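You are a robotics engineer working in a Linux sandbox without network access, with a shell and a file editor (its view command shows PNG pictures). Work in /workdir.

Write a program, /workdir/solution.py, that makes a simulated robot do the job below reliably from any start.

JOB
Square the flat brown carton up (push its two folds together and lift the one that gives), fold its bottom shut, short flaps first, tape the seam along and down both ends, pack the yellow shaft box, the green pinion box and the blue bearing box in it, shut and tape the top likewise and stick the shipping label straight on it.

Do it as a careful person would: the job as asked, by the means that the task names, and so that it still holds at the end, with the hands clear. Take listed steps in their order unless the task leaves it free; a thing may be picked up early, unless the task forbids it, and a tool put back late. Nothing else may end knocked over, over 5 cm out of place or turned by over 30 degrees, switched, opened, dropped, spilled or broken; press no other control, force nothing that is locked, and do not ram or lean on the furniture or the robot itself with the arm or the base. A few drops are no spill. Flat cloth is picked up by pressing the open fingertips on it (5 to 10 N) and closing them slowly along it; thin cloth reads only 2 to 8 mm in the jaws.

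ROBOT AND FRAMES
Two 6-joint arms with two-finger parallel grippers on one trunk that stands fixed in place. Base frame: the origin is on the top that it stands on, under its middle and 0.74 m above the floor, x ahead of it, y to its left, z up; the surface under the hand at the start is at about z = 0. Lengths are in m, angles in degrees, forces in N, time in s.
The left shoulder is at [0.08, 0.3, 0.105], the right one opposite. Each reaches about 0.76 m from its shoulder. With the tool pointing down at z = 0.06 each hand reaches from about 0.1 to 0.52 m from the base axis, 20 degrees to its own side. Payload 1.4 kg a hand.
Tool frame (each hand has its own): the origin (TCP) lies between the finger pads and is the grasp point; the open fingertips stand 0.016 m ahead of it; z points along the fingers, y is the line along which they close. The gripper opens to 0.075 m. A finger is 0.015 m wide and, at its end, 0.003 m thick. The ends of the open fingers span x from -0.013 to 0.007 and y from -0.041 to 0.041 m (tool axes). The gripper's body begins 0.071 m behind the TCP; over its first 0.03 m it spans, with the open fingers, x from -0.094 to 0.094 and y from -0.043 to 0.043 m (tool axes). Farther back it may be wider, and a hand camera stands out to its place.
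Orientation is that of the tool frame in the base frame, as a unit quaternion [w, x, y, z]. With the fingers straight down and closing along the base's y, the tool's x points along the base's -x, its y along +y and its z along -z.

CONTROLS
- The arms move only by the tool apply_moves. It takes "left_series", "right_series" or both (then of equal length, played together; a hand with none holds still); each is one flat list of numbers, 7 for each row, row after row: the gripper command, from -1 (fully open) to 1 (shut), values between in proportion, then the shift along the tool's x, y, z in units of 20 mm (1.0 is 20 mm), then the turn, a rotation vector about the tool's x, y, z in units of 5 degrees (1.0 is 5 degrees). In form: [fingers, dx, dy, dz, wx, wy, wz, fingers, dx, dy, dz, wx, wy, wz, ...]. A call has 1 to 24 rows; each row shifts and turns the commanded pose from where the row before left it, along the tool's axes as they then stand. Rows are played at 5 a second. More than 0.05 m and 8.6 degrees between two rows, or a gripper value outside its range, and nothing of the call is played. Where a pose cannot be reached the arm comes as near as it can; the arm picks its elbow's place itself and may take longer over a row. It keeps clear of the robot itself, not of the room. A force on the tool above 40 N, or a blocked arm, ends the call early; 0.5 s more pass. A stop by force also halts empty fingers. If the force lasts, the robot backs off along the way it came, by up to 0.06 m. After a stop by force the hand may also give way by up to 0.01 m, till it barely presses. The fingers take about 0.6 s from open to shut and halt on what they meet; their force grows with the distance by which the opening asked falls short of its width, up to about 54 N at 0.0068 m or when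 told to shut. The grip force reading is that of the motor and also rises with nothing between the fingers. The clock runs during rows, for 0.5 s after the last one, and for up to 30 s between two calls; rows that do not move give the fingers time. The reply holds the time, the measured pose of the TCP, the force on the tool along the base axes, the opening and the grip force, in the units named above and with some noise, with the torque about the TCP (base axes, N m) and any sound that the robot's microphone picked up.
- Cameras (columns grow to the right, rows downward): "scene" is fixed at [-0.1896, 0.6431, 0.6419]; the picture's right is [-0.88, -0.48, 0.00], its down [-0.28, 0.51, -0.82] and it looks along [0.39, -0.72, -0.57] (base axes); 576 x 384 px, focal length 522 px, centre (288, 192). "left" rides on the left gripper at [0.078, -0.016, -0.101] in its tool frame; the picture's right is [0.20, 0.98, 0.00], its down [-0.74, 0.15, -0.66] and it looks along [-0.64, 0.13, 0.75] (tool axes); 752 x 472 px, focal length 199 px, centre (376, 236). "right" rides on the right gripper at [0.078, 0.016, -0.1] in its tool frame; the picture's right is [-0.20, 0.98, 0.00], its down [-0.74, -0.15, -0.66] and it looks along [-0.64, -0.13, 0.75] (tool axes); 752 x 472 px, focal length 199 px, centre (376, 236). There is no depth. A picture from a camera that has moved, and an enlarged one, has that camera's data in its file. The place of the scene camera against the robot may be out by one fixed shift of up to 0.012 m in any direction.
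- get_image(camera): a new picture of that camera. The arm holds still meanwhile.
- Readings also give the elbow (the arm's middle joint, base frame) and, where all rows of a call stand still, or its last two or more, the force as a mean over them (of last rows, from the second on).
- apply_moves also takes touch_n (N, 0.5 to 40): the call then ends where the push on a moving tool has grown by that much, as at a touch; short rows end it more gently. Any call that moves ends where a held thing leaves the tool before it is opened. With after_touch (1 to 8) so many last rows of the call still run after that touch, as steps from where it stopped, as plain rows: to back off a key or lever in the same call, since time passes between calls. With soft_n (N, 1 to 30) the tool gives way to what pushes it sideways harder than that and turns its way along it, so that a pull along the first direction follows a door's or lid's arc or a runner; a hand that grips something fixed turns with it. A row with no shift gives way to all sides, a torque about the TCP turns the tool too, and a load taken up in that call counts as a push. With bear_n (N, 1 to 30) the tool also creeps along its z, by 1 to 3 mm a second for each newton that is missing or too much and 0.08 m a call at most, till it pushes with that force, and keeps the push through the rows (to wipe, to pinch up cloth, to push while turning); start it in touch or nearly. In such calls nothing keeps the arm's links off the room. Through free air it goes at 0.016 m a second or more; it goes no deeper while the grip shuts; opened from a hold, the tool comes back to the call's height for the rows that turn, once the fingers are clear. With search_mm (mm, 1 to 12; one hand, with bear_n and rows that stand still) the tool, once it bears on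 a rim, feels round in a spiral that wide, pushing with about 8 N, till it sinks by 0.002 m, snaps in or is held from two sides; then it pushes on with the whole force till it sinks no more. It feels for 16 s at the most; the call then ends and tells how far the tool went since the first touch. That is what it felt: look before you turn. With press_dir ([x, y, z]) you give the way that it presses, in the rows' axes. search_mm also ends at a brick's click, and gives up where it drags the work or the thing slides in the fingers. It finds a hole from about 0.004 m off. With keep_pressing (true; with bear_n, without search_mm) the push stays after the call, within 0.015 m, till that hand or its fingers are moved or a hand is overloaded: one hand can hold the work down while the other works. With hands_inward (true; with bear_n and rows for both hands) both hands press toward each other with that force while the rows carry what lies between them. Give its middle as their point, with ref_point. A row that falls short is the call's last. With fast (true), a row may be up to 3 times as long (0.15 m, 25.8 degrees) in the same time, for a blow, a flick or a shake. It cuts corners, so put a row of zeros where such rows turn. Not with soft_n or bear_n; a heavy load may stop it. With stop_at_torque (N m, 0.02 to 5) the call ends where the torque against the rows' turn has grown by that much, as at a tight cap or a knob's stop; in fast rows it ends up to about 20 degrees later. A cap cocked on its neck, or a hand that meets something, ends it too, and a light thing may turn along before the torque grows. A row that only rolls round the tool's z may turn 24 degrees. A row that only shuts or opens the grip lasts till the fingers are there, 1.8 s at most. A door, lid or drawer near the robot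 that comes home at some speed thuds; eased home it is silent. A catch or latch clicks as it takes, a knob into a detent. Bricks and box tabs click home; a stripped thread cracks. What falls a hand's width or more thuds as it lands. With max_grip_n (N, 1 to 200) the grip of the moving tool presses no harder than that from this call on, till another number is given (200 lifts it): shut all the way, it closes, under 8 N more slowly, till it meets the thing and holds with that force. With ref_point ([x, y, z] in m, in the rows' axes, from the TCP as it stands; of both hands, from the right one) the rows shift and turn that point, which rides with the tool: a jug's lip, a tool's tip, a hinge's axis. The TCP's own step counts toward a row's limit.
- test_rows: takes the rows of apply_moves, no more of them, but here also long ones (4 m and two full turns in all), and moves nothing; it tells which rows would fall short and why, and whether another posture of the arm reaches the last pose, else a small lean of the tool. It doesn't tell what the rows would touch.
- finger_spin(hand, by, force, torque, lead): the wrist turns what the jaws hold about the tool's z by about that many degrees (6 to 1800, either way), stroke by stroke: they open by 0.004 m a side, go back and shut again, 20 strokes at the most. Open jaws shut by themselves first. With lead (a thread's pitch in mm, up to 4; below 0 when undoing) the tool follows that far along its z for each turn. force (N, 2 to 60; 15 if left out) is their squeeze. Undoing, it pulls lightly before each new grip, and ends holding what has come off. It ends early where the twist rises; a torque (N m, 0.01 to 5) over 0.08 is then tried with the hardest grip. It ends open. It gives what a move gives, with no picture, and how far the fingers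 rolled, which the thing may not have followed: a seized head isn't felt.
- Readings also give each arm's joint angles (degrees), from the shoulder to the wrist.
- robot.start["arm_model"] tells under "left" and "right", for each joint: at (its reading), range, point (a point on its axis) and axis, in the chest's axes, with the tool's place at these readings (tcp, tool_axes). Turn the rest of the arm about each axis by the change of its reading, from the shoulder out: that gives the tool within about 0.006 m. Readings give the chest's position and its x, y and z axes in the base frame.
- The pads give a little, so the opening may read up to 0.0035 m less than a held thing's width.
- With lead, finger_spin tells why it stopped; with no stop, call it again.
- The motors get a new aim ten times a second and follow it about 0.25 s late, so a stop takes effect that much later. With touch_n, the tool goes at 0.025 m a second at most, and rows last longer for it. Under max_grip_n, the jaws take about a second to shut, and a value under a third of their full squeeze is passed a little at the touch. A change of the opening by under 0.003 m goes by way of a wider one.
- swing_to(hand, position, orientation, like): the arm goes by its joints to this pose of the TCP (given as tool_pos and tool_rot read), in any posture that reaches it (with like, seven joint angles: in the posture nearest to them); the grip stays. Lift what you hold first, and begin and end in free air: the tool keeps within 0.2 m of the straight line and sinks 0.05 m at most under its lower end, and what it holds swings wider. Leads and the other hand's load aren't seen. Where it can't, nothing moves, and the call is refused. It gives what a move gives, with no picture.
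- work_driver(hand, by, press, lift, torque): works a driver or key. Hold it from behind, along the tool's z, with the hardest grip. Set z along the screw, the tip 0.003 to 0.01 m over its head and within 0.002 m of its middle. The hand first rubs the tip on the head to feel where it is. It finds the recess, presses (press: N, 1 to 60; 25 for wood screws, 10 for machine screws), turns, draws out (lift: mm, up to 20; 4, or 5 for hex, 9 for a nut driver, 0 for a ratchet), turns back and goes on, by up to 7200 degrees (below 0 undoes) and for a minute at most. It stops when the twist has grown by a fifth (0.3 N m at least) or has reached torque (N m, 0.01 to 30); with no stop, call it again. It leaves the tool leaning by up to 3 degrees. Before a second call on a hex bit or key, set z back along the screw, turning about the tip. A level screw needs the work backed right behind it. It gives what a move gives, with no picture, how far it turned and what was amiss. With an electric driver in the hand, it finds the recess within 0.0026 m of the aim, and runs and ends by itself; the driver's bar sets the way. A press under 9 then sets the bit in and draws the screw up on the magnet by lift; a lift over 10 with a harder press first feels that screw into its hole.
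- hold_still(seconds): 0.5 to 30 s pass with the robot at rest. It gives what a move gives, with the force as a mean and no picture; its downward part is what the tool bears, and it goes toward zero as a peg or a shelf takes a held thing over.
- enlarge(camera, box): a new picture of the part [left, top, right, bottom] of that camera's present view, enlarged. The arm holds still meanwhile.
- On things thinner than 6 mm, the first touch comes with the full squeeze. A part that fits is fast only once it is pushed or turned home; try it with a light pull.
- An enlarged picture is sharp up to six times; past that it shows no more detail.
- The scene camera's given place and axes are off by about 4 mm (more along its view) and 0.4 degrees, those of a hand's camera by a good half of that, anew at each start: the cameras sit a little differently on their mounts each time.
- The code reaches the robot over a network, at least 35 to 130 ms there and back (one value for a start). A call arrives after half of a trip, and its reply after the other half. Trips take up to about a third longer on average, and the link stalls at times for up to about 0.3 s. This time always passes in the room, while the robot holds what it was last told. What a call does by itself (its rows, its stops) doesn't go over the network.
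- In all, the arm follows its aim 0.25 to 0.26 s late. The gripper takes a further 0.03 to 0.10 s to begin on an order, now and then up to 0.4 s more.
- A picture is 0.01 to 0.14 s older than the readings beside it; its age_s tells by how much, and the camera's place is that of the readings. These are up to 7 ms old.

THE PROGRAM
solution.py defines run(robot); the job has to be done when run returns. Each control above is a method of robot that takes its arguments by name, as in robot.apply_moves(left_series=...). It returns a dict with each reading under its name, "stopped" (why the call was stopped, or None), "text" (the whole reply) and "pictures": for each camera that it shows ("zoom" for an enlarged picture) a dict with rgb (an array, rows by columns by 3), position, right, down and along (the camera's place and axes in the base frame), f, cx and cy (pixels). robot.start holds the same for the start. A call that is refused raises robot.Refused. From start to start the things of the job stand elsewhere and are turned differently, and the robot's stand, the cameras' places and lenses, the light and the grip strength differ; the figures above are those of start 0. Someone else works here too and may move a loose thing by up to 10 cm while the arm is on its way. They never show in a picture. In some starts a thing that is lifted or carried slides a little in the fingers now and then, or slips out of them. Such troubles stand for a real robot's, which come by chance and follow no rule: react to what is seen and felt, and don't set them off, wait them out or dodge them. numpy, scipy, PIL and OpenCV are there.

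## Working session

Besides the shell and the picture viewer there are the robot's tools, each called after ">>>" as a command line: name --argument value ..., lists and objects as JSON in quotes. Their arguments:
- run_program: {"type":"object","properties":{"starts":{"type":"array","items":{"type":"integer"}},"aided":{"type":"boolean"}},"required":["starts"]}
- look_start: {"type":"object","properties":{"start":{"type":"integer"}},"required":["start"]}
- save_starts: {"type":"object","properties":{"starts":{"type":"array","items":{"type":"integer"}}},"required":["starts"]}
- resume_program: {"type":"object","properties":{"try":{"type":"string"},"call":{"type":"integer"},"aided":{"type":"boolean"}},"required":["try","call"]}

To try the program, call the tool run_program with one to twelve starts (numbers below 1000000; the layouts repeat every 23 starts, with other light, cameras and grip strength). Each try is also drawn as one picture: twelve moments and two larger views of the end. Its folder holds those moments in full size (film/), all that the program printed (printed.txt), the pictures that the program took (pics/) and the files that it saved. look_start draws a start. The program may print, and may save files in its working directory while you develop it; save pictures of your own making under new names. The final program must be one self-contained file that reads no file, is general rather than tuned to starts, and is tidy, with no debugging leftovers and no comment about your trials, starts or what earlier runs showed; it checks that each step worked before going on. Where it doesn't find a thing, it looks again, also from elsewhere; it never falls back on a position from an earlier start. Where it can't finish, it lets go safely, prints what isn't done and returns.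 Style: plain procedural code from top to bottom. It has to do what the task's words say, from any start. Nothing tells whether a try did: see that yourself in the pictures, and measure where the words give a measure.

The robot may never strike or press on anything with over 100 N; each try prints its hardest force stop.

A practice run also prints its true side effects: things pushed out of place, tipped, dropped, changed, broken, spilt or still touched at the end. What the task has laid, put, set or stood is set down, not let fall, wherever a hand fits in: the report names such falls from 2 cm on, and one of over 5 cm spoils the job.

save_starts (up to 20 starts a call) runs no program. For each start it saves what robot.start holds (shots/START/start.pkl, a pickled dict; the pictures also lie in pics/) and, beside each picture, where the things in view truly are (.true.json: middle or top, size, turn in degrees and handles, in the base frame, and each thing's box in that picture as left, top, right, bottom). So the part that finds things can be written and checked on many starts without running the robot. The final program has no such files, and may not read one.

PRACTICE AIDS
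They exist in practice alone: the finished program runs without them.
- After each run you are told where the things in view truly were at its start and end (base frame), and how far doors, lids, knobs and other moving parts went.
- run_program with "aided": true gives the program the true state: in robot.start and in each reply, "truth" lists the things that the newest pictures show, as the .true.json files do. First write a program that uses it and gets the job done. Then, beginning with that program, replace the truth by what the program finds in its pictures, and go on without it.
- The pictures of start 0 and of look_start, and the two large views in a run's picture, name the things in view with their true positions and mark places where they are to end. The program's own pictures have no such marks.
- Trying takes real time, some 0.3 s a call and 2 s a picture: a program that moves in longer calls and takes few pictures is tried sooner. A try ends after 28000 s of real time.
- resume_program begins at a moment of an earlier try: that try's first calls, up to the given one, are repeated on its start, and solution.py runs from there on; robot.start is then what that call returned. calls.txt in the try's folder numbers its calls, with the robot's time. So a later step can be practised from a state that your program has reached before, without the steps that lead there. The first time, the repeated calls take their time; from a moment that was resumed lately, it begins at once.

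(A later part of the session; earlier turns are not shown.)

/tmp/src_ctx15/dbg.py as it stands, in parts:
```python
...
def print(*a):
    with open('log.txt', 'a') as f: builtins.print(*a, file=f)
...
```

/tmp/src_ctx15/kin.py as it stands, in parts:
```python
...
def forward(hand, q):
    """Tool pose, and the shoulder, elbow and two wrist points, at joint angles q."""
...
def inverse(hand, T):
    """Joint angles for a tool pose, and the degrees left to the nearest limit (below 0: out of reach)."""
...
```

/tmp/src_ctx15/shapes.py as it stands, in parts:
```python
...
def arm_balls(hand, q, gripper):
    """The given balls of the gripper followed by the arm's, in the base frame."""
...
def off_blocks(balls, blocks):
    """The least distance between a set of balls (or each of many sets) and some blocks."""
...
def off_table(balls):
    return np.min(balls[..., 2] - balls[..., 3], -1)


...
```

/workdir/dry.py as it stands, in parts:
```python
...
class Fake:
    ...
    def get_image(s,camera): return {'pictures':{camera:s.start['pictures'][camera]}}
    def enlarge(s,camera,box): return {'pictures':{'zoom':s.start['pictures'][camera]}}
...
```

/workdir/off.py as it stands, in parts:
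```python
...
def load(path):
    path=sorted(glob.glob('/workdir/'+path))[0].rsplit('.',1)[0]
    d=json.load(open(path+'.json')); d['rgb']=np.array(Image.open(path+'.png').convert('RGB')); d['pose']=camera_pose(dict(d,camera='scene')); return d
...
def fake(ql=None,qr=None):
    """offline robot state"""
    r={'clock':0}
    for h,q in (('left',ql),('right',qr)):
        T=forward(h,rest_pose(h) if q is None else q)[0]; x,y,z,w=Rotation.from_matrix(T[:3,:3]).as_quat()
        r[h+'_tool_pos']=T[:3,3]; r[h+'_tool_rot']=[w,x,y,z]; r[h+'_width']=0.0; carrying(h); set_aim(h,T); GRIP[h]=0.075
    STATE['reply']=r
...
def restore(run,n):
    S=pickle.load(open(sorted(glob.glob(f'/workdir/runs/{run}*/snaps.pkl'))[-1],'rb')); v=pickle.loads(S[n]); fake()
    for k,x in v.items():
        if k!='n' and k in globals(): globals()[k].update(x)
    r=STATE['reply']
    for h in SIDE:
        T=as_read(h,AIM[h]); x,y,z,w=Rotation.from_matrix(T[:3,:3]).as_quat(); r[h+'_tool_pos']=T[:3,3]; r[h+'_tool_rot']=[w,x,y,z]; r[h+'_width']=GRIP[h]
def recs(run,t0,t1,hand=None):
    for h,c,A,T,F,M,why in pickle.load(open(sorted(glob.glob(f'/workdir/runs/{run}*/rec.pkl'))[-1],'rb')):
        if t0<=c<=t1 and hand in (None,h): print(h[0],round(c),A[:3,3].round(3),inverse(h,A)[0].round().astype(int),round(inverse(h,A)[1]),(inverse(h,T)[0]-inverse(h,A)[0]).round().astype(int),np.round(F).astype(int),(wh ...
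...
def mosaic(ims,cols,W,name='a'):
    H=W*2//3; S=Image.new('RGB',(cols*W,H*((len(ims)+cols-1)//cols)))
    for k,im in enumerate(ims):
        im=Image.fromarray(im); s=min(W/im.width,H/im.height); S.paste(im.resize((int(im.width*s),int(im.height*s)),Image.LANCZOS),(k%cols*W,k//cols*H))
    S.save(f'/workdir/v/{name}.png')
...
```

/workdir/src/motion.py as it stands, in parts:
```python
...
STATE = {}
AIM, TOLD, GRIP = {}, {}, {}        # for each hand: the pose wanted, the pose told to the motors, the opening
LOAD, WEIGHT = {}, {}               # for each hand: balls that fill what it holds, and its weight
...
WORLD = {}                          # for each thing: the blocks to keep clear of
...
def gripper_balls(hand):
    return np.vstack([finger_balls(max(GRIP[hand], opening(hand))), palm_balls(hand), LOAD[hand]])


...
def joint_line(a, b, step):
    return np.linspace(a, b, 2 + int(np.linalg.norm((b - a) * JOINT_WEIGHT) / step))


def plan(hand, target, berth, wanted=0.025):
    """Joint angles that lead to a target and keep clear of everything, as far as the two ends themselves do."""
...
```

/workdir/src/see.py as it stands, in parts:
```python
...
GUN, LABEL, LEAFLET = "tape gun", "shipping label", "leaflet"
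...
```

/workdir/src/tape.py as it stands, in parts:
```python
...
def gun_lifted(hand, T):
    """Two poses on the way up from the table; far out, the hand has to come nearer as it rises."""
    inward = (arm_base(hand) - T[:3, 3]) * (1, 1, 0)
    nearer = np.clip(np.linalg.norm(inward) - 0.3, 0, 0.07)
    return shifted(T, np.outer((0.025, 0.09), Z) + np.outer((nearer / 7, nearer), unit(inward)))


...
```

View /workdir/v/a.png

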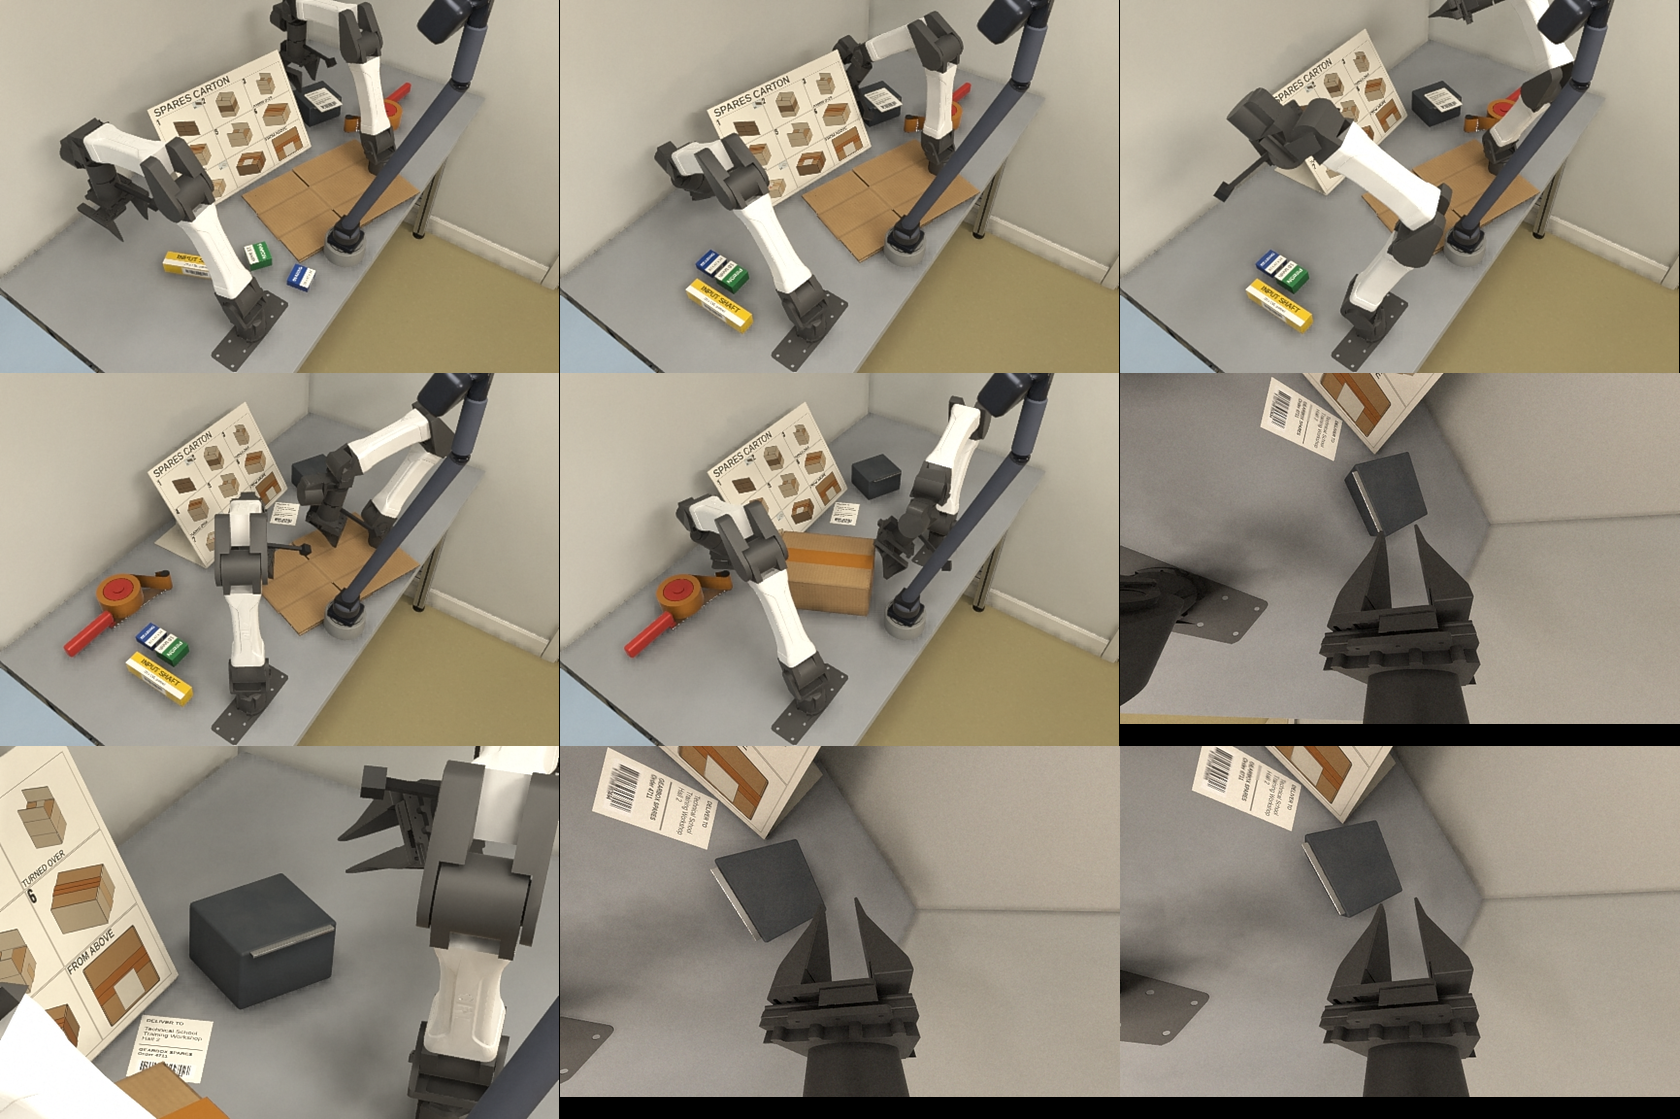

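```bash
cd /workdir && cat src/tape.py
```

```text
# ---------------------------------------------------------------- taping

def seam_frame():
    """In the middle of the carton's upper face, x along the seam and away from the robot."""
    K = CARTON["K"]
    return flat_pose(K[0, 3], K[1, 3], wrap(bearing(K[:3, 0]), 180), K[2, 3] + (HEIGHT + CARD) / 2)


def gun_hold(hand):
    """How to hold the gun where it lies and where it is to lie: from straight above, or leaning as far as the reach asks for."""
    holds = GUN_HOLD @ pose(R=rot(Y, -np.arange(0, 41, 4)))
    margins = [inverse(hand, G @ holds)[1] for G in (PLACE[GUN], STATE.get("gun rest", PLACE[GUN]))]
    return holds[np.argmax(np.minimum(np.min(margins, 0), 14))]


def gun_lifted(hand, T):
    """Two poses on the way up from the table; far out, the hand has to come nearer as it rises."""
    inward = (arm_base(hand) - T[:3, 3]) * (1, 1, 0)
    nearer = np.clip(np.linalg.norm(inward) - 0.3, 0, 0.07)
    return shifted(T, np.outer((0.025, 0.09), Z) + np.outer((nearer / 7, nearer), unit(inward)))


def roll_colours(hand):
    """What the hand's camera shows on each square millimetre of the held gun's roll."""
    x, y = np.mgrid[-ROLL:ROLL:0.001, -ROLL:ROLL:0.001]
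    picture = take(hand)
    picture["robot"][:] = False
    side = at(tool(hand) @ inv(STATE["gun hold"]), ROLL_MIDDLE + np.stack([x, y, 0 * x + 0.025], -1))
    return sampled(picture, side)["colours"] * (np.hypot(x, y) < ROLL - 0.006)


def gun_stayed(hand):
    """Make sure that the red hub shows as it did when the gun was taken; if not, the gun has slid and is laid down."""
    before, now = STATE["roll"], roll_colours(hand)
    changed = cv2.erode(np.uint8((before | now) & (RED | ORANGE) == RED | ORANGE), np.ones((2, 2))).sum()
    print("   hub", changed, np.count_nonzero(before & RED), np.count_nonzero(now & RED), np.count_nonzero(now & ORANGE))  # DBG
    if changed > 200:
        put_gun_down(hand)
        raise Slipped("the tape gun has slid in the fingers")


def take_gun(hand):
    GRIP[hand] = 0.075
    for _ in range(3):
        travel(hand, raised(hand, PLACE[GUN] @ gun_hold(hand), 0.07))
        if still_there(GUN, hand):
            break
    STATE["gun hold"] = gun_hold(hand)
    STATE.setdefault("gun home", PLACE[GUN])
    STATE.setdefault("gun rest", PLACE[GUN])
    T = PLACE[GUN] @ STATE["gun hold"]
    GRIP[hand] = 0.06
    go(hand, [raised(hand, T, 0.06), shifted(T, 0.025 * Z), T], 0.08)
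    jaws(hand, 0.0, max_grip_n=200)
    if abs(opening(hand) - 0.022) > 0.006:
        raise Slipped("the tape gun is not in the fingers")
    carrying(hand, carried(inv(STATE["gun hold"]), GUN_BALLS), 3.9)
    STATE["roll"] = roll_colours(hand)
    del WORLD[GUN]
    go(hand, gun_lifted(hand, T), 0.08)


def put_gun_down(hand):
    T = STATE["gun rest"] @ STATE["gun hold"]
    low, high = gun_lifted(hand, T)
    travel(hand, high)
    go(hand, [low, shifted(T, 0.006 * Z)], 0.08)
    carrying(hand)
    go(hand, T, 0.02)
    jaws(hand, 0.06)
    go(hand, [shifted(T, 0.025 * Z), raised(hand, T, 0.07)])
    put(GUN, STATE["gun rest"])
    still_there(GUN, hand)
    if gap(PLACE[GUN] @ STATE["gun hold"], T)[0] > 0.035:
        raise Slipped("the tape gun does not lie where it should")
    del STATE["gun rest"]


def gun_frame(S, x, z, lean):
    return S @ pose((x, 0, z), rot(Y, -lean) @ np.column_stack([-X, Z, Y]))


def gun_pose(S, x, z, lean, ahead=0.0, up=0.0):
    """The command that brings the roller to a place in the seam's plane and lets it press ahead and upward."""
    T = gun_frame(S, x, z, lean) @ STATE["gun hold"]
    return pressing(TAPER, T, (at(S, (x, 0, z)), S[:3, :3] @ (ahead, 0, up)))


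# The roller's way: place along the seam, height over it, the handle's slope, and the push ahead and upward.
# It rounds the far edge with little force, for there the soft arm would let it run away.
OUT = LENGTH / 2 + CARD + ROLLER
ONTO_THE_END = [(-OUT - 0.025, -0.024, 76, 0, 0), (-OUT, -0.024, 76, 1, 0), (-OUT, -0.024, 76, 5, 0)]
UP_THE_END = [(-OUT, -0.048, 76, 5.5, 0), (-OUT, -0.025, 76, 5.5, 0), (-OUT, -0.002, 76, 5.5, 0)]
OVER_THE_EDGE = [(-OUT, height, 76, 4.4, 0) for height in np.arange(0.007, 0.05, 0.007)]
ONTO_THE_SEAM = [(-OUT + 0.026, ROLLER, 76, 0.5, -1), (-OUT + 0.026, ROLLER, 76, 0.7, -5), (-0.09, ROLLER, 77, 0.7, -6.5)]
HANDLE_BACK = [(-0.09, ROLLER, slope, 0.5, -5) for slope in (83, 89)]
ALONG_THE_SEAM = [(-0.06, ROLLER, 77, 0.5, -6.5), (0, ROLLER, 68, 0.5, -6.5), (0.06, ROLLER, 54, 0.5, -6.5)]
ROUND_THE_EDGE = [(0.118, ROLLER, 40, 0.3, -6), (OUT - ROLLER, ROLLER, 35, 0, -2.5), (OUT + 0.008, 0.004, 32, 0, -1), (OUT + 0.006, -0.01, 28, 0, -0.5)]
DOWN_THE_END = [(OUT, -0.013, 25, -6.5, -0.5), (OUT, -0.055, 27, -6.5, -0.5)]
CUT_OFF = [(OUT, -0.05, slope, -4, 0) for slope in (45, 53, 60, 66)]


def swept(S, way):
    """The balls that the arm with the gun fills on a way."""
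    poses = np.array([gun_pose(S, *step[:3]) for step in way])
    return arm_balls(TAPER, inverse(TAPER, poses)[0], gripper_balls(TAPER)).reshape(-1, 4)


def roller():
    return (inv(seam_frame()) @ tool(TAPER) @ inv(STATE["gun hold"]))[:3, 3]


def holding(T, ahead):
    """The command with which the free hand holds the carton down against the roller's push.

    An arm that is told to be more than 0.1 m from where it is counts as blocked."""
    told = pressing(HOLDER, T, (at(T, TIP), -(16 if abs(ahead) >= 1 else 12) * Z - 0.3 * ahead * seam_frame()[:3, 0]))
    return blend(told, T, np.clip((gap(tool(HOLDER), told)[0] - 0.087) / gap(T, told)[0], 0, 1))


def roll(way, held):
    """Lead the gun along a way, steering it back to the seam, while the other hand keeps pressing. Returns what was heard."""
    steer, STATE["heard"] = STATE["steer"], ""
    for step in way:
        for _ in range(2):
            stopped = move({TAPER: gun_pose(seam_frame() @ pose(steer), *step), HOLDER: holding(held, step[3])}, 0.05, 22)
            gunlog(step)  # DBG
            if not stopped:
                break
        _, aside, height = roller()
        if step[0] < 0.1 and (abs(aside) > 0.028 or height < step[1] - 0.025):
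            raise Trouble("the roller has run off the seam")
        steer[1] = np.clip(steer[1] - 0.5 * aside, -0.012, 0.012)
    return STATE["heard"]


def stick(way, held):
    """Roll from a way's first place to its last. If no tape is heard coming off, the seam must lie to one side."""
    for aside in (0, -0.011, 0.022, -0.033):
        set_carton(K=shifted(CARTON["K"], aside * seam_frame()[:3, 1]))
        if aside: print("   stop: aside", aside)  # DBG
        roll(way[:1], held)
        if "rip" in roll(way[1:], held):
            return
    raise Trouble("the tape does not take")


def hold_down(spots, towards, rolls, width, way):
    """Press the free hand's fingers on the carton, where the gun will pass them by. Returns the pose that touches.

    Open fingers come from higher up, astride the seam, and take both long flaps down with them."""
    hand, S, astride = HOLDER, seam_frame(), width > 0.05
    k, toward, tilt, roll = grid(range(len(spots)), towards, np.arange(10, 61, 5), rolls)
    options = S @ touching(np.array(spots)[k], pointing(toward, tilt, roll), -Z, width)
    blocks = [carton_at(**{upper_end(): [90] * 4})] * 2
    high, low = best_option(hand, np.stack([shifted(options, (0.065 if astride else 0.03) * Z), options], 1), width, blocks,
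                            [swept(S, way) + (0, 0, 0, 0.018)] * 2, tilt / 150)
    GRIP[hand] = width
    travel(hand, high)
    if astride:
        carton_stayed()
        high, low = shifted(np.array([high, low]), -(lag(hand) @ S[:3, 1]) * S[:3, 1])
    go(hand, [high, low, pressing(hand, low, (at(low, TIP), -8 * Z))], 0.06)
    go(hand, holding(low, 1), 0.06)
    sh("hold", [hand]); print("   holder", (1000 * (at(tool(hand), TIP) - at(low, TIP)) @ S[:3, :3]).round())  # DBG
    if astride and at(tool(hand), TIP)[2] > at(low, TIP)[2] + 0.006:
        raise Trouble("the long flaps do not go down")
    return low


def lift_off(held, dodges=()):
    """Take the free hand off the carton. If the other arm is in its way, that tries some other stands."""
    for dodge in (*dodges, None):
        if not go(HOLDER, [held, shifted(held, 0.03 * Z)], 0.08):
            return
        if dodge:
            roll([dodge], held)
    raise Trouble("the arms are in each other's way")


def bring_gun():
    carton_stayed()
    travel(TAPER, gun_pose(seam_frame(), -OUT - 0.04, 0, 76))
    gun_stayed(TAPER)


def lay_tape():
    """Up the near end, along the seam and down the far end. Where the roller meets the card tells how to correct its way."""
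    steer = STATE["steer"] = np.zeros(3)
    held = hold_down([(0.078, 0.001, 0)], np.arange(-40, 41, 5), 0, 0.075, UP_THE_END + ONTO_THE_SEAM)
    heard = roll(ONTO_THE_END, held)
    steer[0] = np.clip(roller()[0] + OUT - 0.004, -0.015, 0.018)
    if "rip" not in heard:
        stick(ONTO_THE_END, held)
    stick(UP_THE_END, held)
    steer[0] = np.clip(roller()[0] + OUT - 0.004, steer[0], steer[0] + 0.014)
    for step in OVER_THE_EDGE:
        if roller()[0] - steer[0] < 0.013 - OUT:
            roll([step], held)
    stick(ONTO_THE_SEAM, held)
    set_carton(**{upper_end(): [90] * 4})
    lift_off(held, HANDLE_BACK)
    held = hold_down([(x, -0.063, 0) for x in (-0.03, 0, 0.03)], np.arange(50, 131, 10), (-90, 0, 90), 0.01, ONTO_THE_SEAM + ALONG_THE_SEAM + ROUND_THE_EDGE + DOWN_THE_END)
    roll(ALONG_THE_SEAM, held)
    steer[2] = top = np.clip(roller()[2] - ROLLER, -0.008, 0.015)
    for _ in range(3):
        roll(ROUND_THE_EDGE, held)
        steer[2] -= np.clip(roller()[2] - top - ROUND_THE_EDGE[-1][1], 0, 0.008)
        roll(DOWN_THE_END[:1], held)
        if roller()[2] < top + 0.004:
            break
        steer[2] -= 0.005
    stick(DOWN_THE_END, held)
    for step in CUT_OFF:
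        if "snap" in roll([step], held):
            break
    roll([(OUT + 0.05, -0.06, step[2], 0, 0), (OUT + 0.05, 0.03, 58, 0, 0)], held)
    lift_off(held)


def with_gun(hand, *actions):
    """Take the gun, do some things with it and put it down; take it up again whenever it slips out on the way."""
    STATE["gun hand"] = hand
    for action in (*actions, lambda: put_gun_down(hand)):
        for tries_left in (3, 2, 1, 0):
            try:
                if not WEIGHT[hand]:
                    take_gun(hand)
                action()
                break
            except Slipped:
                lost(GUN, hand)
                if not tries_left or action is lay_tape:
                    raise


def is_taped(tails):
    """Whether tape shows all along the seam and so far down both ends. Taped card is richer in colour."""
    S, end = seam_frame(), LENGTH / 2 + CARD
    along, across = np.arange(-end - tails, end + tails, 0.002), np.linspace(-0.07, 0.07, 71)
    below = np.maximum(np.abs(along) - end, 0)
    track = np.column_stack([np.clip(along, -end, end), 0 * along, -below])
    outward = np.where(below[:, None] > 0, np.outer(np.sign(along), X), Z)
    pictures = [look(TAPER, at(S, (0.22, 0.12, 0.06)), at(S, (0.1, 0, -0.03))),
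                look(HOLDER, at(S, (-0.25, -0.12, 0.12)), at(S, (-0.1, 0, -0.03)))]
    taped = np.zeros(len(track), bool)
    for picture in pictures + overview():
        strip = sampled(picture, at(S, track[:, None] + np.outer(across, Y)))
        richness = np.log((strip["rgb"][..., 0] + 1.0) / (strip["rgb"][..., 2] + 1.0))
        plain = np.median(richness[:, np.abs(across) > 0.045], 1)
        sides = [np.median(richness[:, np.abs(across - y) < 0.005], 1) for y in (-0.007, 0.007)]
        in_view = np.sum(outward * unit(at(inv(S), picture["pose"][:3, 3]) - track), 1) > 0.3
        taped |= in_view & (plain > 0.2) & (np.minimum(*sides) > plain + 0.2)
    print("   tape", "".join("#" if t else "." for t in taped[::2]))  # DBG
    return np.convolve(taped, np.ones(5), "valid").all()


def taping_pose():
    """The carton in the work place, swung round the holding arm so far that the gun's handle will clear what stands beyond it."""
    def room(swing):
        S = swing @ flat_pose(*WORK[:2], SEAM_HEADING, HEIGHT)
        return min(0.03, off_blocks(carried(gun_frame(S, *DOWN_THE_END[-1][:3]), GUN_BALLS), things("carton", GUN, *BOXES)))

    swings = pose(arm_base(HOLDER), rot(Z, range(8))) @ pose(-arm_base(HOLDER))
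    return max(swings, key=room) @ level_pose(SEAM_HEADING)


def tape_seam():
    """Lay a strip along the seam, and another one if that has left a gap."""
    for tails in (0.056, 0.038, 0.038):
        bring(taping_pose())
        with_gun(TAPER, bring_gun, lay_tape)
        mark("tape laid")  # DBG
        see_carton()
        if is_taped(tails):
            return
    raise Trouble("the tape does not cover the seam")


def fold_shut():
    """Short flaps first, then the long ones, which stay half up until they are taped."""
    for _ in range(5):
        flaps = CARTON[upper_end()]
        if min(flaps[0::2]) < 70 and max(flaps[1::2]) < 40:
            bring(level_pose(SEAM_HEADING if upper_end() == "top" else 90))
            crease_short_flaps()
        elif min(flaps[1::2]) < 40:
            bring(level_pose(SEAM_HEADING) if upper_end() == "top" else taping_pose())
            crease_long_flaps()
        else:
            return
        see_carton()
        mark("flaps")  # DBG
    raise Trouble("the flaps do not stay down")
```

```bash
cd /workdir && python3 -c "
exec(open('off.py').read())
d='runs/084_start232/pics/'
mosaic([np.array(Image.open(d+f+'.png').convert('RGB')) for f in ['146_right','151_right','163_right','168_left']],2,750)
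fake(); recs('084_start232',160,200,'right')
"; sed -n 140,168p runs/084_start232/calls.txt | cut -c1-200
```

```text
r 160 [ 0.295 -0.277  0.422] [-18 -26  73  82  49  99] 5 [-2 -1  1 -1  1  1] [ 0 -1 -1] 
r 166 [ 0.171 -0.588  0.092] [-72  17  93  71   0 -24] 16 [0 0 0 0 1 0] [1 0 2] 
r 169 [ 0.168 -0.588  0.022] [-73  20 105  55   0 -24] 32 [ 0  0 -1  1  1  0] [ 1 -2  4] 
r 170 [ 0.168 -0.588  0.022] [-73  20 105  55   0 -24] 32 [ 0  0 -1  0  0  0] [1 0 3] 
r 174 [ 0.161 -0.571  0.112] [-73  12  94  74   0 -24] 13 [0 1 0 0 1 0] [ 0  1 -5] 
r 183 [0.243 0.021 0.112] [  54   19   86   76    0 -104] 11 [ 0 -1 -1 -1  1  0] [-1 -4 -3] 
r 185 [0.28  0.08  0.028] [  54   37   78   65    0 -104] 14 [ 0 -2 -1 -1  6  1] [1 0 3] 
r 186 [0.28  0.08  0.022] [  54   37   79   64    0 -104] 14 [ 0 -1 -1 -2  5  1] [ 1 -1  1] 
r 187 [0.28  0.08  0.022] [  54   37   79   64    0 -104] 14 [ 0 -1  1 -1  1  0] [ 0 -2  0] 
r 188 [0.28  0.08  0.092] [  54   33   69   76    0 -104] 11 [0 0 0 0 1 0] [-3 -3 -2] 
r 194 [ 0.295 -0.277  0.422] [-18 -26  73  82  49  99] 5 [ 0  0  1 -1  0  0] [ 1  2 -2] 
140 189.3 s hold_still
141 189.3 s get_image
142 193.8 s apply_moves
143 196.5 s apply_moves
144 197.6 s hold_still
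145 197.6 s get_image
146 199.9 s apply_moves
147 201.0 s apply_moves
148 202.1 s hold_still
149 202.1 s get_image
150 204.1 s apply_moves
151 207.4 s apply_moves
152 210.5 s apply_moves
153 212.7 s apply_moves
154 213.6 s apply_moves
155 215.6 s apply_moves
156 216.8 s apply_moves
157 217.8 s hold_still
158 217.9 s get_image
159 221.5 s apply_moves
160 224.5 s apply_moves
161 224.5 s get_image
162 225.3 s apply_moves
163 226.9 s apply_moves
164 228.0 s apply_moves
165 228.8 s apply_moves
166 230.2 s apply_moves
167 231.3 s apply_moves
168 236.3 s apply_moves
```

View /workdir/v/a.png

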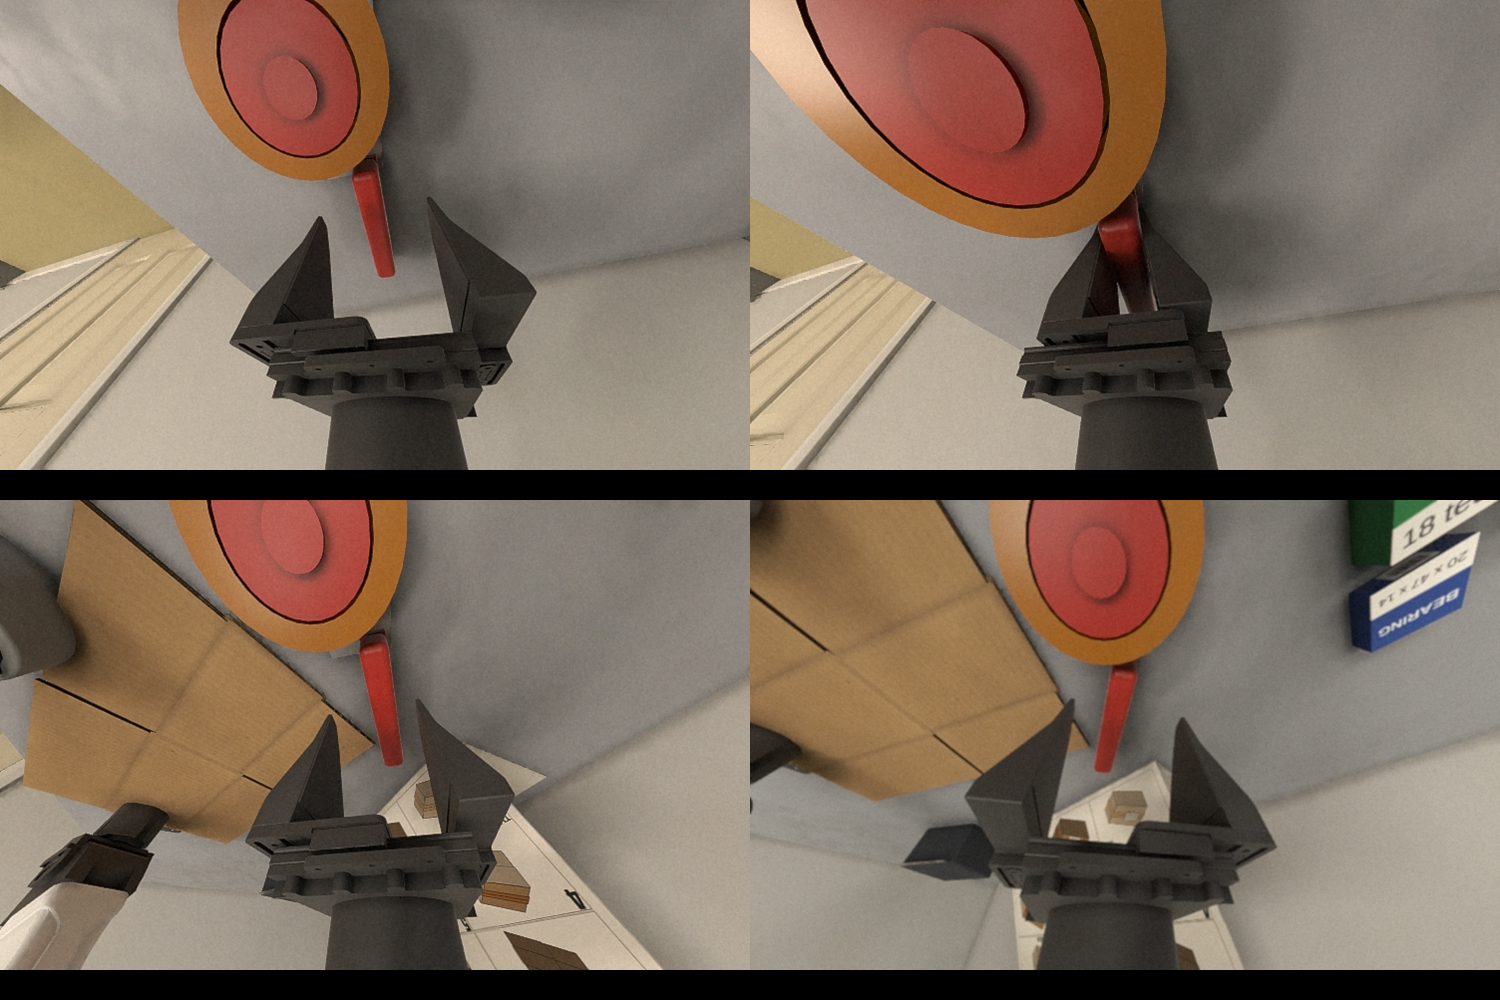

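```bash
cd /workdir && sed -n 126,142p runs/084_start232/calls.txt | cut -c1-200; cat src/dbg.py | sed -n 1,131p | grep -n "snap\|rec" | head -20; cat > /tmp/a.py <<'E'
exec(open('off.py').read())
S=pickle.load(open('runs/084_start232/snaps.pkl','rb')); print([k for k in sorted(S) if 120<k<145])
for h,c,A,T,F,M,why in pickle.load(open('runs/084_start232/rec.pkl','rb')):
    if 170<=c<=186 and h=='right': print(c,A[:3,3],T[:3,3],inverse(h,A)[0].round(),(inverse(h,T)[0]-inverse(h,A)[0]).round(1),F,why)
E
python3 /tmp/a.py; cat src/shapes.py
```

```text
126 167.1 s get_image
127 169.3 s apply_moves
128 170.5 s apply_moves
129 171.5 s hold_still
130 171.6 s get_image
131 173.6 s apply_moves
132 177.6 s apply_moves
133 178.3 s apply_moves
134 179.3 s swing_to
135 183.0 s apply_moves
136 185.2 s apply_moves
137 186.1 s apply_moves
138 187.1 s apply_moves
139 188.2 s apply_moves
140 189.3 s hold_still
141 189.3 s get_image
142 193.8 s apply_moves
3:np.set_printoptions(precision=4, suppress=True, linewidth=200)
16:    odd = [l for l in reply['text'].splitlines() if not re.match(r'(heard: (rip|snap|, )*$|clock|left_|right_|chest|stopped|stops so far|(left|right) joints allow)', l)]
22:    snap(STATE['robot'].n)
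[121, 122, 123, 124, 125, 126, 127, 128, 129, 130, 131, 132, 133, 134, 135, 136, 137, 138, 139, 140, 141, 142, 143, 144]
170.5 [ 0.168  -0.5876  0.022 ] [ 0.1688 -0.59    0.0247] [-73.  20. 105.  55.  -0. -24.] [-0.1 -0.  -0.7  0.3  0.1  0. ] [0.8, -0.1, 3.0] None
173.6 [ 0.1611 -0.5706  0.112 ] [ 0.1617 -0.5669  0.1085] [-73.  12.  94.  74.  -0. -24.] [-0.1  0.6  0.4  0.4  0.8  0.3] [0.4, 0.6, -5.0] None
183.0 [0.243  0.0206 0.112 ] [0.2451 0.0266 0.1207] [  54.   19.   86.   76.   -0. -104.] [-0.4 -0.8 -0.6 -0.9  1.4  0.2] [-0.9, -3.6, -2.8] None
185.2 [0.28  0.08  0.028] [0.2745 0.101  0.0566] [  54.   37.   78.   65.   -0. -104.] [-0.1 -2.2 -1.4 -1.3  6.1  0.7] [1.1, 0.3, 2.6] None


# ---------------------------------------------------------------- shapes: balls for the robot, blocks for the rest

TIP = np.array([-0.003, 0.0, 0.016])
MAST = np.array([(-0.26 * z, 0, z, 0.055 if z < 0.1 else 0.03) for z in np.arange(0.02, 0.7, 0.04)])


def string_of(a, b, radius, count):
    points = np.linspace(a, b, count, axis=-2)
    return np.concatenate([points, np.full_like(points[..., :1], radius)], -1)


def finger_balls(width):
    """Balls (x, y, z, radius) that fill the fingers, in the tool's frame."""
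    balls = []
    for z, back in ((0.013, -0.010), (0.003, -0.016), (-0.009, -0.024), (-0.022, -0.032), (-0.037, -0.045), (-0.056, -0.084)):
        radius = 0.0015 + 0.15 * (0.016 - z)
        front = 0.005 - radius
        for y in (width / 2 + radius, -width / 2 - radius):
            balls.append(string_of((front, y, z), (back, y, z), radius, 2 + int((front - back) / 0.022)))
    return np.vstack(balls)


def palm_balls(hand):
    """Balls that fill the gripper's body and its camera, in the tool's frame."""
    camera = np.array([0.086, -0.017 * SIDE[hand], -0.11])
    parts = [string_of((-0.044, 0, -0.11), (-0.044, 0, -0.175), 0.032, 3),
             string_of((0, 0, -0.122), camera, 0.008, 6)[:-1], [(*camera, 0.014)]]
    return np.vstack(parts + [string_of((x, -0.032, -0.08), (x, 0.032, -0.08), 0.016, 3) for x in (-0.076, -0.044, -0.012)])


def arm_balls(hand, q, gripper):
    """The given balls of the gripper followed by the arm's, in the base frame."""
    T, (shoulder, elbow, wrist, centre) = forward(hand, q)
    across = heading(np.asarray(q, float)[..., 0] + 90)
    outward = np.cross(centre - wrist, across) / WRIST
    up = np.cross(unit(wrist - elbow), across)
    points = gripper[:, :3] @ np.swapaxes(T[..., :3, :3], -1, -2) + T[..., None, :3, 3]
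    return np.concatenate([np.concatenate([points, np.broadcast_to(gripper[:, 3:], points[..., :1].shape)], -1),
                           string_of(centre + 0.035 * outward, centre + 0.066 * outward, 0.034, 2),
                           string_of(wrist, (wrist + centre) / 2 + 0.015 * outward, 0.043, 2),
                           string_of(elbow + 0.045 * up + 0.22 * (wrist - elbow), wrist, 0.036, 6),
                           string_of(elbow, elbow, 0.05, 1), string_of(elbow, shoulder, 0.038, 7)], -2)


def foot_balls(hand):
    return string_of(arm_base(hand), arm_base(hand) - 0.07 * Z, 0.045, 2)


def block(T, size):
    return T, np.asarray(size, float) / 2


def foot_plate(hand):
    return block(pose(arm_base(hand) * (1, 1, 0)), (0.072, 0.2, 0.12))


def off_blocks(balls, blocks):
    """The least distance between a set of balls (or each of many sets) and some blocks."""
    least = np.full(balls.shape[:-2], 1.0)
    for T, half in blocks:
        beyond = np.abs((balls[..., :3] - T[:3, 3]) @ T[:3, :3]) - half
        x, y, z = beyond[..., 0], beyond[..., 1], beyond[..., 2]
        outside = np.sqrt(np.maximum(x, 0) ** 2 + np.maximum(y, 0) ** 2 + np.maximum(z, 0) ** 2)
        least = np.minimum(least, np.min(outside + np.minimum(np.maximum(np.maximum(x, y), z), 0) - balls[..., 3], -1))
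    return least


def off_balls(balls, others):
    squares = (np.sum(balls[..., :3] ** 2, -1)[..., :, None] + np.sum(others[..., :3] ** 2, -1)[..., None, :]
               - 2 * balls[..., :3] @ np.swapaxes(others[..., :3], -1, -2))
    return np.min(np.sqrt(np.maximum(squares, 0)) - balls[..., :, None, 3] - others[..., None, :, 3], (-1, -2))


def off_table(balls):
    return np.min(balls[..., 2] - balls[..., 3], -1)


# ---------------------------------------------------------------- the carton
# Its frame lies in its middle: x along the long walls, z from the bottom to the top. Walls and flaps are
# numbered round z, beginning with the short wall at +x. A flap is open at 0 degrees and shut at 90.

LENGTH, WIDTH, HEIGHT, CARD, FLAP = 0.24, 0.17, 0.102, 0.004, 0.086


def carton_walls(corner):
    """For each wall its frame (x outward, z toward the top), length and height, at a corner angle (90 is square)."""
    slant = heading(-corner) * WIDTH / 2
    walls = []
    for k, (middle, outward) in enumerate(((X * LENGTH / 2, 90 - corner), (-slant, 90), (-X * LENGTH / 2, 270 - corner), (slant, 270))):
        T = pose(middle + heading(outward) * CARD / 2, rot(Z, outward))
        walls.append((T, LENGTH, HEIGHT) if k % 2 else (T, WIDTH, HEIGHT - 2 * CARD))
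    return walls


def carton_blocks(K, corner=90.0, bottom=(0, 0, 0, 0), top=(0, 0, 0, 0)):
    """The four walls, the four bottom flaps and the four top flaps."""
    walls = carton_walls(corner)
    blocks = [block(K @ T, (CARD, length, height)) for T, length, height in walls]
    for end, angles in ((-1, bottom), (1, top)):
        for (T, length, height), angle in zip(walls, angles):
            hinge = K @ T @ pose(end * height / 2 * Z, rot(Y, -end * angle))
            blocks.append(block(hinge @ pose(end * FLAP / 2 * Z), (CARD, length - 0.006, FLAP)))
    return blocks


# ---------------------------------------------------------------- the tape gun
# Its frame lies in the roller's middle: x along the handle toward the roller, z up as it lies on the table.

ROLLER, ROLL, HUB, GUN_LEVEL = 0.012, 0.053, 0.036, 0.029
ROLL_MIDDLE, HANDLE_ROOT, HANDLE_END = np.array([[-0.1025, 0.0595, 0], [-0.1615, 0.0335, 0], [-0.295, 0.0335, 0]])
GUN_HOLD = pose((-0.1795, 0.0335, -0.007), frame(-Z, -Y))
GUN_BALLS = np.vstack([string_of(-0.017 * Z, 0.017 * Z, ROLLER, 3), string_of(HANDLE_ROOT, HANDLE_END + 0.015 * X, 0.018, 5),
                       string_of((-0.03, 0.018, 0), (-0.05, 0.035, 0), 0.024, 2),
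                       [(*(ROLL_MIDDLE + 0.028 * heading(a)), 0.03) for a in range(0, 360, 60)]])


def carried(T, balls):
    return np.column_stack([at(T, balls[:, :3]), balls[:, 3]])


# ---------------------------------------------------------------- the leaflet
# It leans back over a foot plate. Its frame lies in the plate's middle, x toward its back.

LEAFLET_FOOT, LEAFLET_LEAN = np.array([0.193, 0.42, 0.004]), 30


def leaflet_blocks(T):
    return [block(T @ pose((-0.02, 0, 0.133), rot(Y, LEAFLET_LEAN)), (0.004, 0.42, 0.305)), block(T, LEAFLET_FOOT)]
```

```bash
cd /workdir && cat > /tmp/a.py <<'E'
exec(open('off.py').read())
run='084_start232'
restore(run,131)
hand='right'
print(AIM[hand][:3,3], WEIGHT[hand], list(WORLD))
T = STATE["gun rest"] @ STATE["gun hold"]
low, high = gun_lifted(hand, T)
target=inverse(hand,high)[0]
c=plan(hand,target,0.0); print(c.round())
print('label block',WORLD[LABEL][0][0][:3,3],WORLD[LABEL][0][1])
g=gripper_balls(hand)
for a,b in zip(c,c[1:]):
    for q in joint_line(a,b,7):
        B=arm_balls(hand,q,g); T=forward(hand,q)[0]
        print(q.round(),T[:3,3].round(3),'label %.3f'%off_blocks(B[:-3],WORLD[LABEL]),'leaflet %.3f'%off_blocks(B[:-3],WORLD[LEAFLET]),'lowest %.3f'%off_table(B))
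for n in (132,133,134,135):
    restore(run,n); print(n,AIM[hand][:3,3],inverse(hand,AIM[hand])[0].round())
E
python3 /tmp/a.py; grep -n "blocked" -B3 -A3 runs/084_start232/log.txt | cut -c1-250 | head -20; sed -n 10,40p src/dbg.py
```

```text
[ 0.1611 -0.5706  0.112 ] 3.9 ['room', 'leaflet', 'shipping label', 'carton', 'yellow shaft box', 'green pinion box', 'blue bearing box']
[[ -71.   15.   92.   73.   -0.  -25.]
 [ -71.   15.   80.   80.   -0.  -25.]
 [  51.   19.   87.   74.    0. -101.]]
label block [ 0.3438 -0.4278  0.0375] [0.071  0.06   0.0375]
[-71.  15.  92.  73.  -0. -25.] [ 0.161 -0.571  0.112] label 0.052 leaflet 0.218 lowest 0.073
[-71.  15.  86.  77.  -0. -25.] [ 0.164 -0.58   0.136] label 0.056 leaflet 0.225 lowest 0.073
[-71.  15.  80.  80.  -0. -25.] [ 0.167 -0.588  0.16 ] label 0.066 leaflet 0.233 lowest 0.073
[-71.  15.  80.  80.  -0. -25.] [ 0.167 -0.588  0.16 ] label 0.066 leaflet 0.233 lowest 0.073
[-65.  15.  80.  80.  -0. -29.] [ 0.203 -0.573  0.157] label 0.056 leaflet 0.206 lowest 0.073
[-59.  16.  81.  80.  -0. -33.] [ 0.236 -0.554  0.155] label 0.050 leaflet 0.181 lowest 0.073
[-52.  16.  81.  79.  -0. -37.] [ 0.268 -0.531  0.152] label 0.048 leaflet 0.159 lowest 0.073
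[-46.  16.  81.  79.  -0. -41.] [ 0.296 -0.505  0.15 ] label 0.047 leaflet 0.139 lowest 0.073
[-39.  16.  82.  79.  -0. -45.] [ 0.322 -0.475  0.148] label 0.045 leaflet 0.122 lowest 0.073
[-33.  16.  82.  78.  -0. -49.] [ 0.344 -0.443  0.145] label 0.043 leaflet 0.108 lowest 0.073
[-26.  17.  82.  78.  -0. -53.] [ 0.362 -0.408  0.143] label 0.041 leaflet 0.097 lowest 0.073
[-20.  17.  83.  78.  -0. -57.] [ 0.376 -0.371  0.14 ] label 0.043 leaflet 0.090 lowest 0.073
[-13.  17.  83.  78.  -0. -61.] [ 0.385 -0.333  0.138] label 0.053 leaflet 0.075 lowest 0.073
[ -7.  17.  84.  77.  -0. -65.] [ 0.391 -0.293  0.135] label 0.051 leaflet 0.056 lowest 0.073
[ -0.  17.  84.  77.  -0. -69.] [ 0.391 -0.254  0.133] label 0.063 leaflet 0.047 lowest 0.073
[  6.  18.  84.  77.  -0. -73.] [ 0.388 -0.214  0.13 ] label 0.088 leaflet 0.044 lowest 0.073
[ 13.  18.  85.  76.  -0. -77.] [ 0.379 -0.175  0.128] label 0.116 leaflet 0.045 lowest 0.073
[ 19.  18.  85.  76.  -0. -81.] [ 0.366 -0.137  0.125] label 0.145 leaflet 0.050 lowest 0.073
[ 26.  18.  85.  76.  -0. -85.] [ 0.349 -0.1    0.123] label 0.171 leaflet 0.059 lowest 0.073
[ 32.  18.  86.  75.  -0. -89.] [ 0.328 -0.066  0.12 ] label 0.196 leaflet 0.071 lowest 0.073
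[ 38.  19.  86.  75.  -0. -93.] [ 0.303 -0.034  0.117] label 0.221 leaflet 0.087 lowest 0.073
[ 45.  19.  86.  75.  -0. -97.] [ 0.275 -0.005  0.115] label 0.245 leaflet 0.106 lowest 0.073
[  51.   19.   87.   74.    0. -101.] [0.243 0.021 0.112] label 0.251 leaflet 0.128 lowest 0.073
132 [ 0.3014 -0.4832  0.1664] [-25.  15.  82.  82. -33. -42.]
133 [ 0.3014 -0.4832  0.1664] [-25.  15.  82.  82. -33. -42.]
134 [0.243  0.0206 0.112 ] [  51.   19.   87.   74.   -0. -101.]
135 [0.243  0.0206 0.112 ] [  51.   19.   87.   74.   -0. -101.]
31-   saw leaflet 3 [ 0.511 -0.159] 0.00 err [ 4 -3] 0.5
32-   hand over [0.28 0.08] 130 1.47
33-   saw tape gun right [ 0.223 -0.413] 0.88 err [-3  1] 0.1
34:   stop: stopped in row 17 (right hand): the arm was blocked; the commanded pose is now the measured one
35-   swing right None [0.006 1.263]
36-   saw tape gun right [0.184 0.261] 0.84 err [3 2] 0.0
37-   saw tape gun left [0.182 0.257] 0.89 err [ 0 -2] -0.3
    t = {t['name'].replace('flat brown carton','c'): t for t in STATE.get('truth') or []}
    return t
_note = note
def note(reply):
    if 'truth' in reply:
        STATE['truth'] = reply['truth']; SEEN.update(truth())
    odd = [l for l in reply['text'].splitlines() if not re.match(r'(heard: (rip|snap|, )*$|clock|left_|right_|chest|stopped|stops so far|(left|right) joints allow)', l)]
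    if odd: print('   TEXT', f"{reply['clock']:.0f}", ' / '.join(odd)[:300])
    return _note(reply)
REC = []
_play = play
def play(tracks, **o):
    snap(STATE['robot'].n)
    why = _play(tracks, **o)
    r = STATE['reply']
    for h in tracks: REC.append((h, r['clock'], AIM[h], tool(h), r[h+'_ft_force'], r[h+'_ft_torque'], why))
    return why
WN = ('right','front','left','back')
CT = dict(corner=2.0, bottom=[0.]*4, top=[0.]*4)
def true_carton():
    """K, corner, bottom, top from the truth"""
    t = truth()
    for n in ('left','right','back'):
        if f'c {n} wall' in t: CT['corner'] = 180 - t[f'c {n} wall']['now'] if n == 'back' else t[f'c {n} wall']['now']
    for e in ('bottom','top'):
        for k, n in enumerate(WN):
            if f'c {n} {e} flap' in t: CT[e][k] = t[f'c {n} {e} flap']['now']
    B = carton_blocks(pose(), CT['corner'], CT['bottom'], CT['top']); a, b = [], []
    for k, n in enumerate(WN):
        w = t.get('c' if n == 'front' else f'c {n} wall')
        if w: a.append(B[k][0][:3,3]); b.append(w['centre'])
```

```bash
cd /workdir && cat mk.sh; cat exp/e36.py; cat src/pictures.py; cat > /tmp/e.py <<'E'
def run(robot):
    robot.enlarge(camera="scene", box=[250, 20, 460, 160])
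    robot.get_image(camera="right")
    robot.get_image(camera="left")
E
cp /tmp/e.py solution.py
```

```text
#!/bin/bash
# usage: mk.sh exp.py [run call] -> solution.py = lib + debug + experiment (+ state saved at that call)
cd /workdir
cat $(cat parts.txt) src/dbg.py "$1" src/dbgtail.py > solution.py
if [ -n "$2" ]; then python3 - "$2" "$3" >> solution.py <<'P'
import sys,glob,pickle,base64,zlib
s=pickle.load(open(sorted(glob.glob(f'runs/{sys.argv[1]}*/snaps.pkl'))[-1],'rb'))[int(sys.argv[2])]
print('SAVED =',repr(base64.b64encode(zlib.compress(s)).decode()))
P
fi
python3 -c "import ast;ast.parse(open('/workdir/solution.py').read())"
date +%T
STATE['patience']=2
def run(robot):
    for what, step in STEPS[FIRST:]:
        if not attempt(what, step): print('Not done'); return
        mark(what)
    print('Done.')


# ---------------------------------------------------------------- pictures

CAMERA_ERROR = {camera: pose() for camera in ("left", "right", "scene")}


def given_pose(picture):
    R = np.column_stack([picture["right"], picture["down"], picture["along"]])
    return pose(picture["position"], Rotation.from_matrix(R).as_matrix())


def camera_pose(picture):
    """Where the camera truly was, as far as that is known by now."""
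    camera, T = picture["camera"], given_pose(picture)
    if camera in SIDE:
        T = as_true(camera, T @ inv(EYE[camera])) @ EYE[camera]
    return T @ CAMERA_ERROR[camera]


def project(picture, points):
    p = at(inv(picture["pose"]), points)
    return p[..., :2] / np.maximum(p[..., 2:], 1e-3) * picture["f"] + (picture["cx"] - 0.5, picture["cy"] - 0.5)


def rays(picture, pixels):
    xy = (np.asarray(pixels, float) - (picture["cx"] - 0.5, picture["cy"] - 0.5)) / picture["f"]
    return np.concatenate([xy, np.ones_like(xy[..., :1])], -1) @ picture["pose"][:3, :3].T


def on_level(picture, pixels, height):
    d, eye = rays(picture, pixels), picture["pose"][:3, 3]
    return eye + d * ((height - eye[2]) / np.minimum(d[..., 2:], -1e-3))


def covered(picture, balls):
    """The pixels on which some balls show."""
    mask = np.zeros(picture["rgb"].shape[:2], np.uint8)
    balls = balls[at(inv(picture["pose"]), balls[:, :3])[:, 2] > 1.2 * balls[:, 3]]
    rims = frame(balls[:, :3] - picture["pose"][:3, 3], picture["pose"][:3, 1]) @ heading(np.arange(0, 360, 30)).T
    for ball, rim in zip(balls, rims):
        cv2.fillConvexPoly(mask, np.int32(np.clip(project(picture, ball[:3] + ball[3] * rim.T), -9000, 9000)), 1)
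    return mask > 0


def take(camera, box=None):
    """A new picture, with the camera's true pose and the pixels that the robot itself may hide."""
    robot = STATE["robot"]
    if camera in SIDE and not STATE["still"]:
        pause(0.5)
    if box is None:
        reply = robot.get_image(camera=camera)
    else:
        reply = robot.enlarge(camera=camera, box=[int(round(v)) for v in box])
    if "truth" in reply: STATE["truth"] = reply["truth"]; SEEN.update(truth())  # DBG
    return prepared(dict(reply["pictures"][camera if box is None else "zoom"], camera=camera))


def prepared(picture):
    camera = picture["camera"]
    picture["pose"] = camera_pose(picture)
    parts = [body_now(hand) + (0, 0, 0, 0.005 if hand == camera else 0.012) for hand in SIDE]
    picture["robot"] = covered(picture, np.vstack(parts + [foot_balls(hand) for hand in SIDE] + [MAST]))
    return picture


def scene_near(place, size):
    """The scene camera's picture, enlarged round a place."""
    whole = STATE["scene"]
    centre = np.array([whole["cx"], whole["cy"]])
    half = centre * min(1.0, size / 2 * whole["f"] / whole["cy"] / np.linalg.norm(whole["pose"][:3, 3] - place))
    middle = np.clip(project(whole, place), half, 2 * centre - half)
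    return take("scene", [*(middle - half), *(middle + half)])


def overview():
    """Pictures of the work place from both hands at rest."""
    for hand in SIDE:
        travel(hand, rest_pose(hand))
    return [take(hand) for hand in SIDE]


def look(hand, eye, target):
    """Take a hand's camera near a place and picture a target from there, clear of the fingers."""
    toward, tilt, roll, k = grid(np.arange(0, 360, 20), np.arange(0, 91, 15), np.arange(-120, 121, 30), range(5))
    easy = arm_base(hand) + 0.2 * heading(bearing(target - arm_base(hand))) + 0.22 * Z
    eyes = eye + np.outer((0, 0.15, 0.35, 0.6, 1), easy - eye)[k]
    options = placing(eyes, pointing(toward, tilt, roll), EYE[hand][:3, 3])
    seen = np.einsum("nji,nj->ni", (options @ EYE[hand])[:, :3, :3], unit(target - eyes))
    extra = 6 * (1 - seen @ unit((0, -0.42, 1))) + 0.3 * k
    travel(hand, best_option(hand, options[extra < 2, None], GRIP[hand], None, [body_now(OTHER[hand])], extra[extra < 2], ())[0])
    return take(hand)
```

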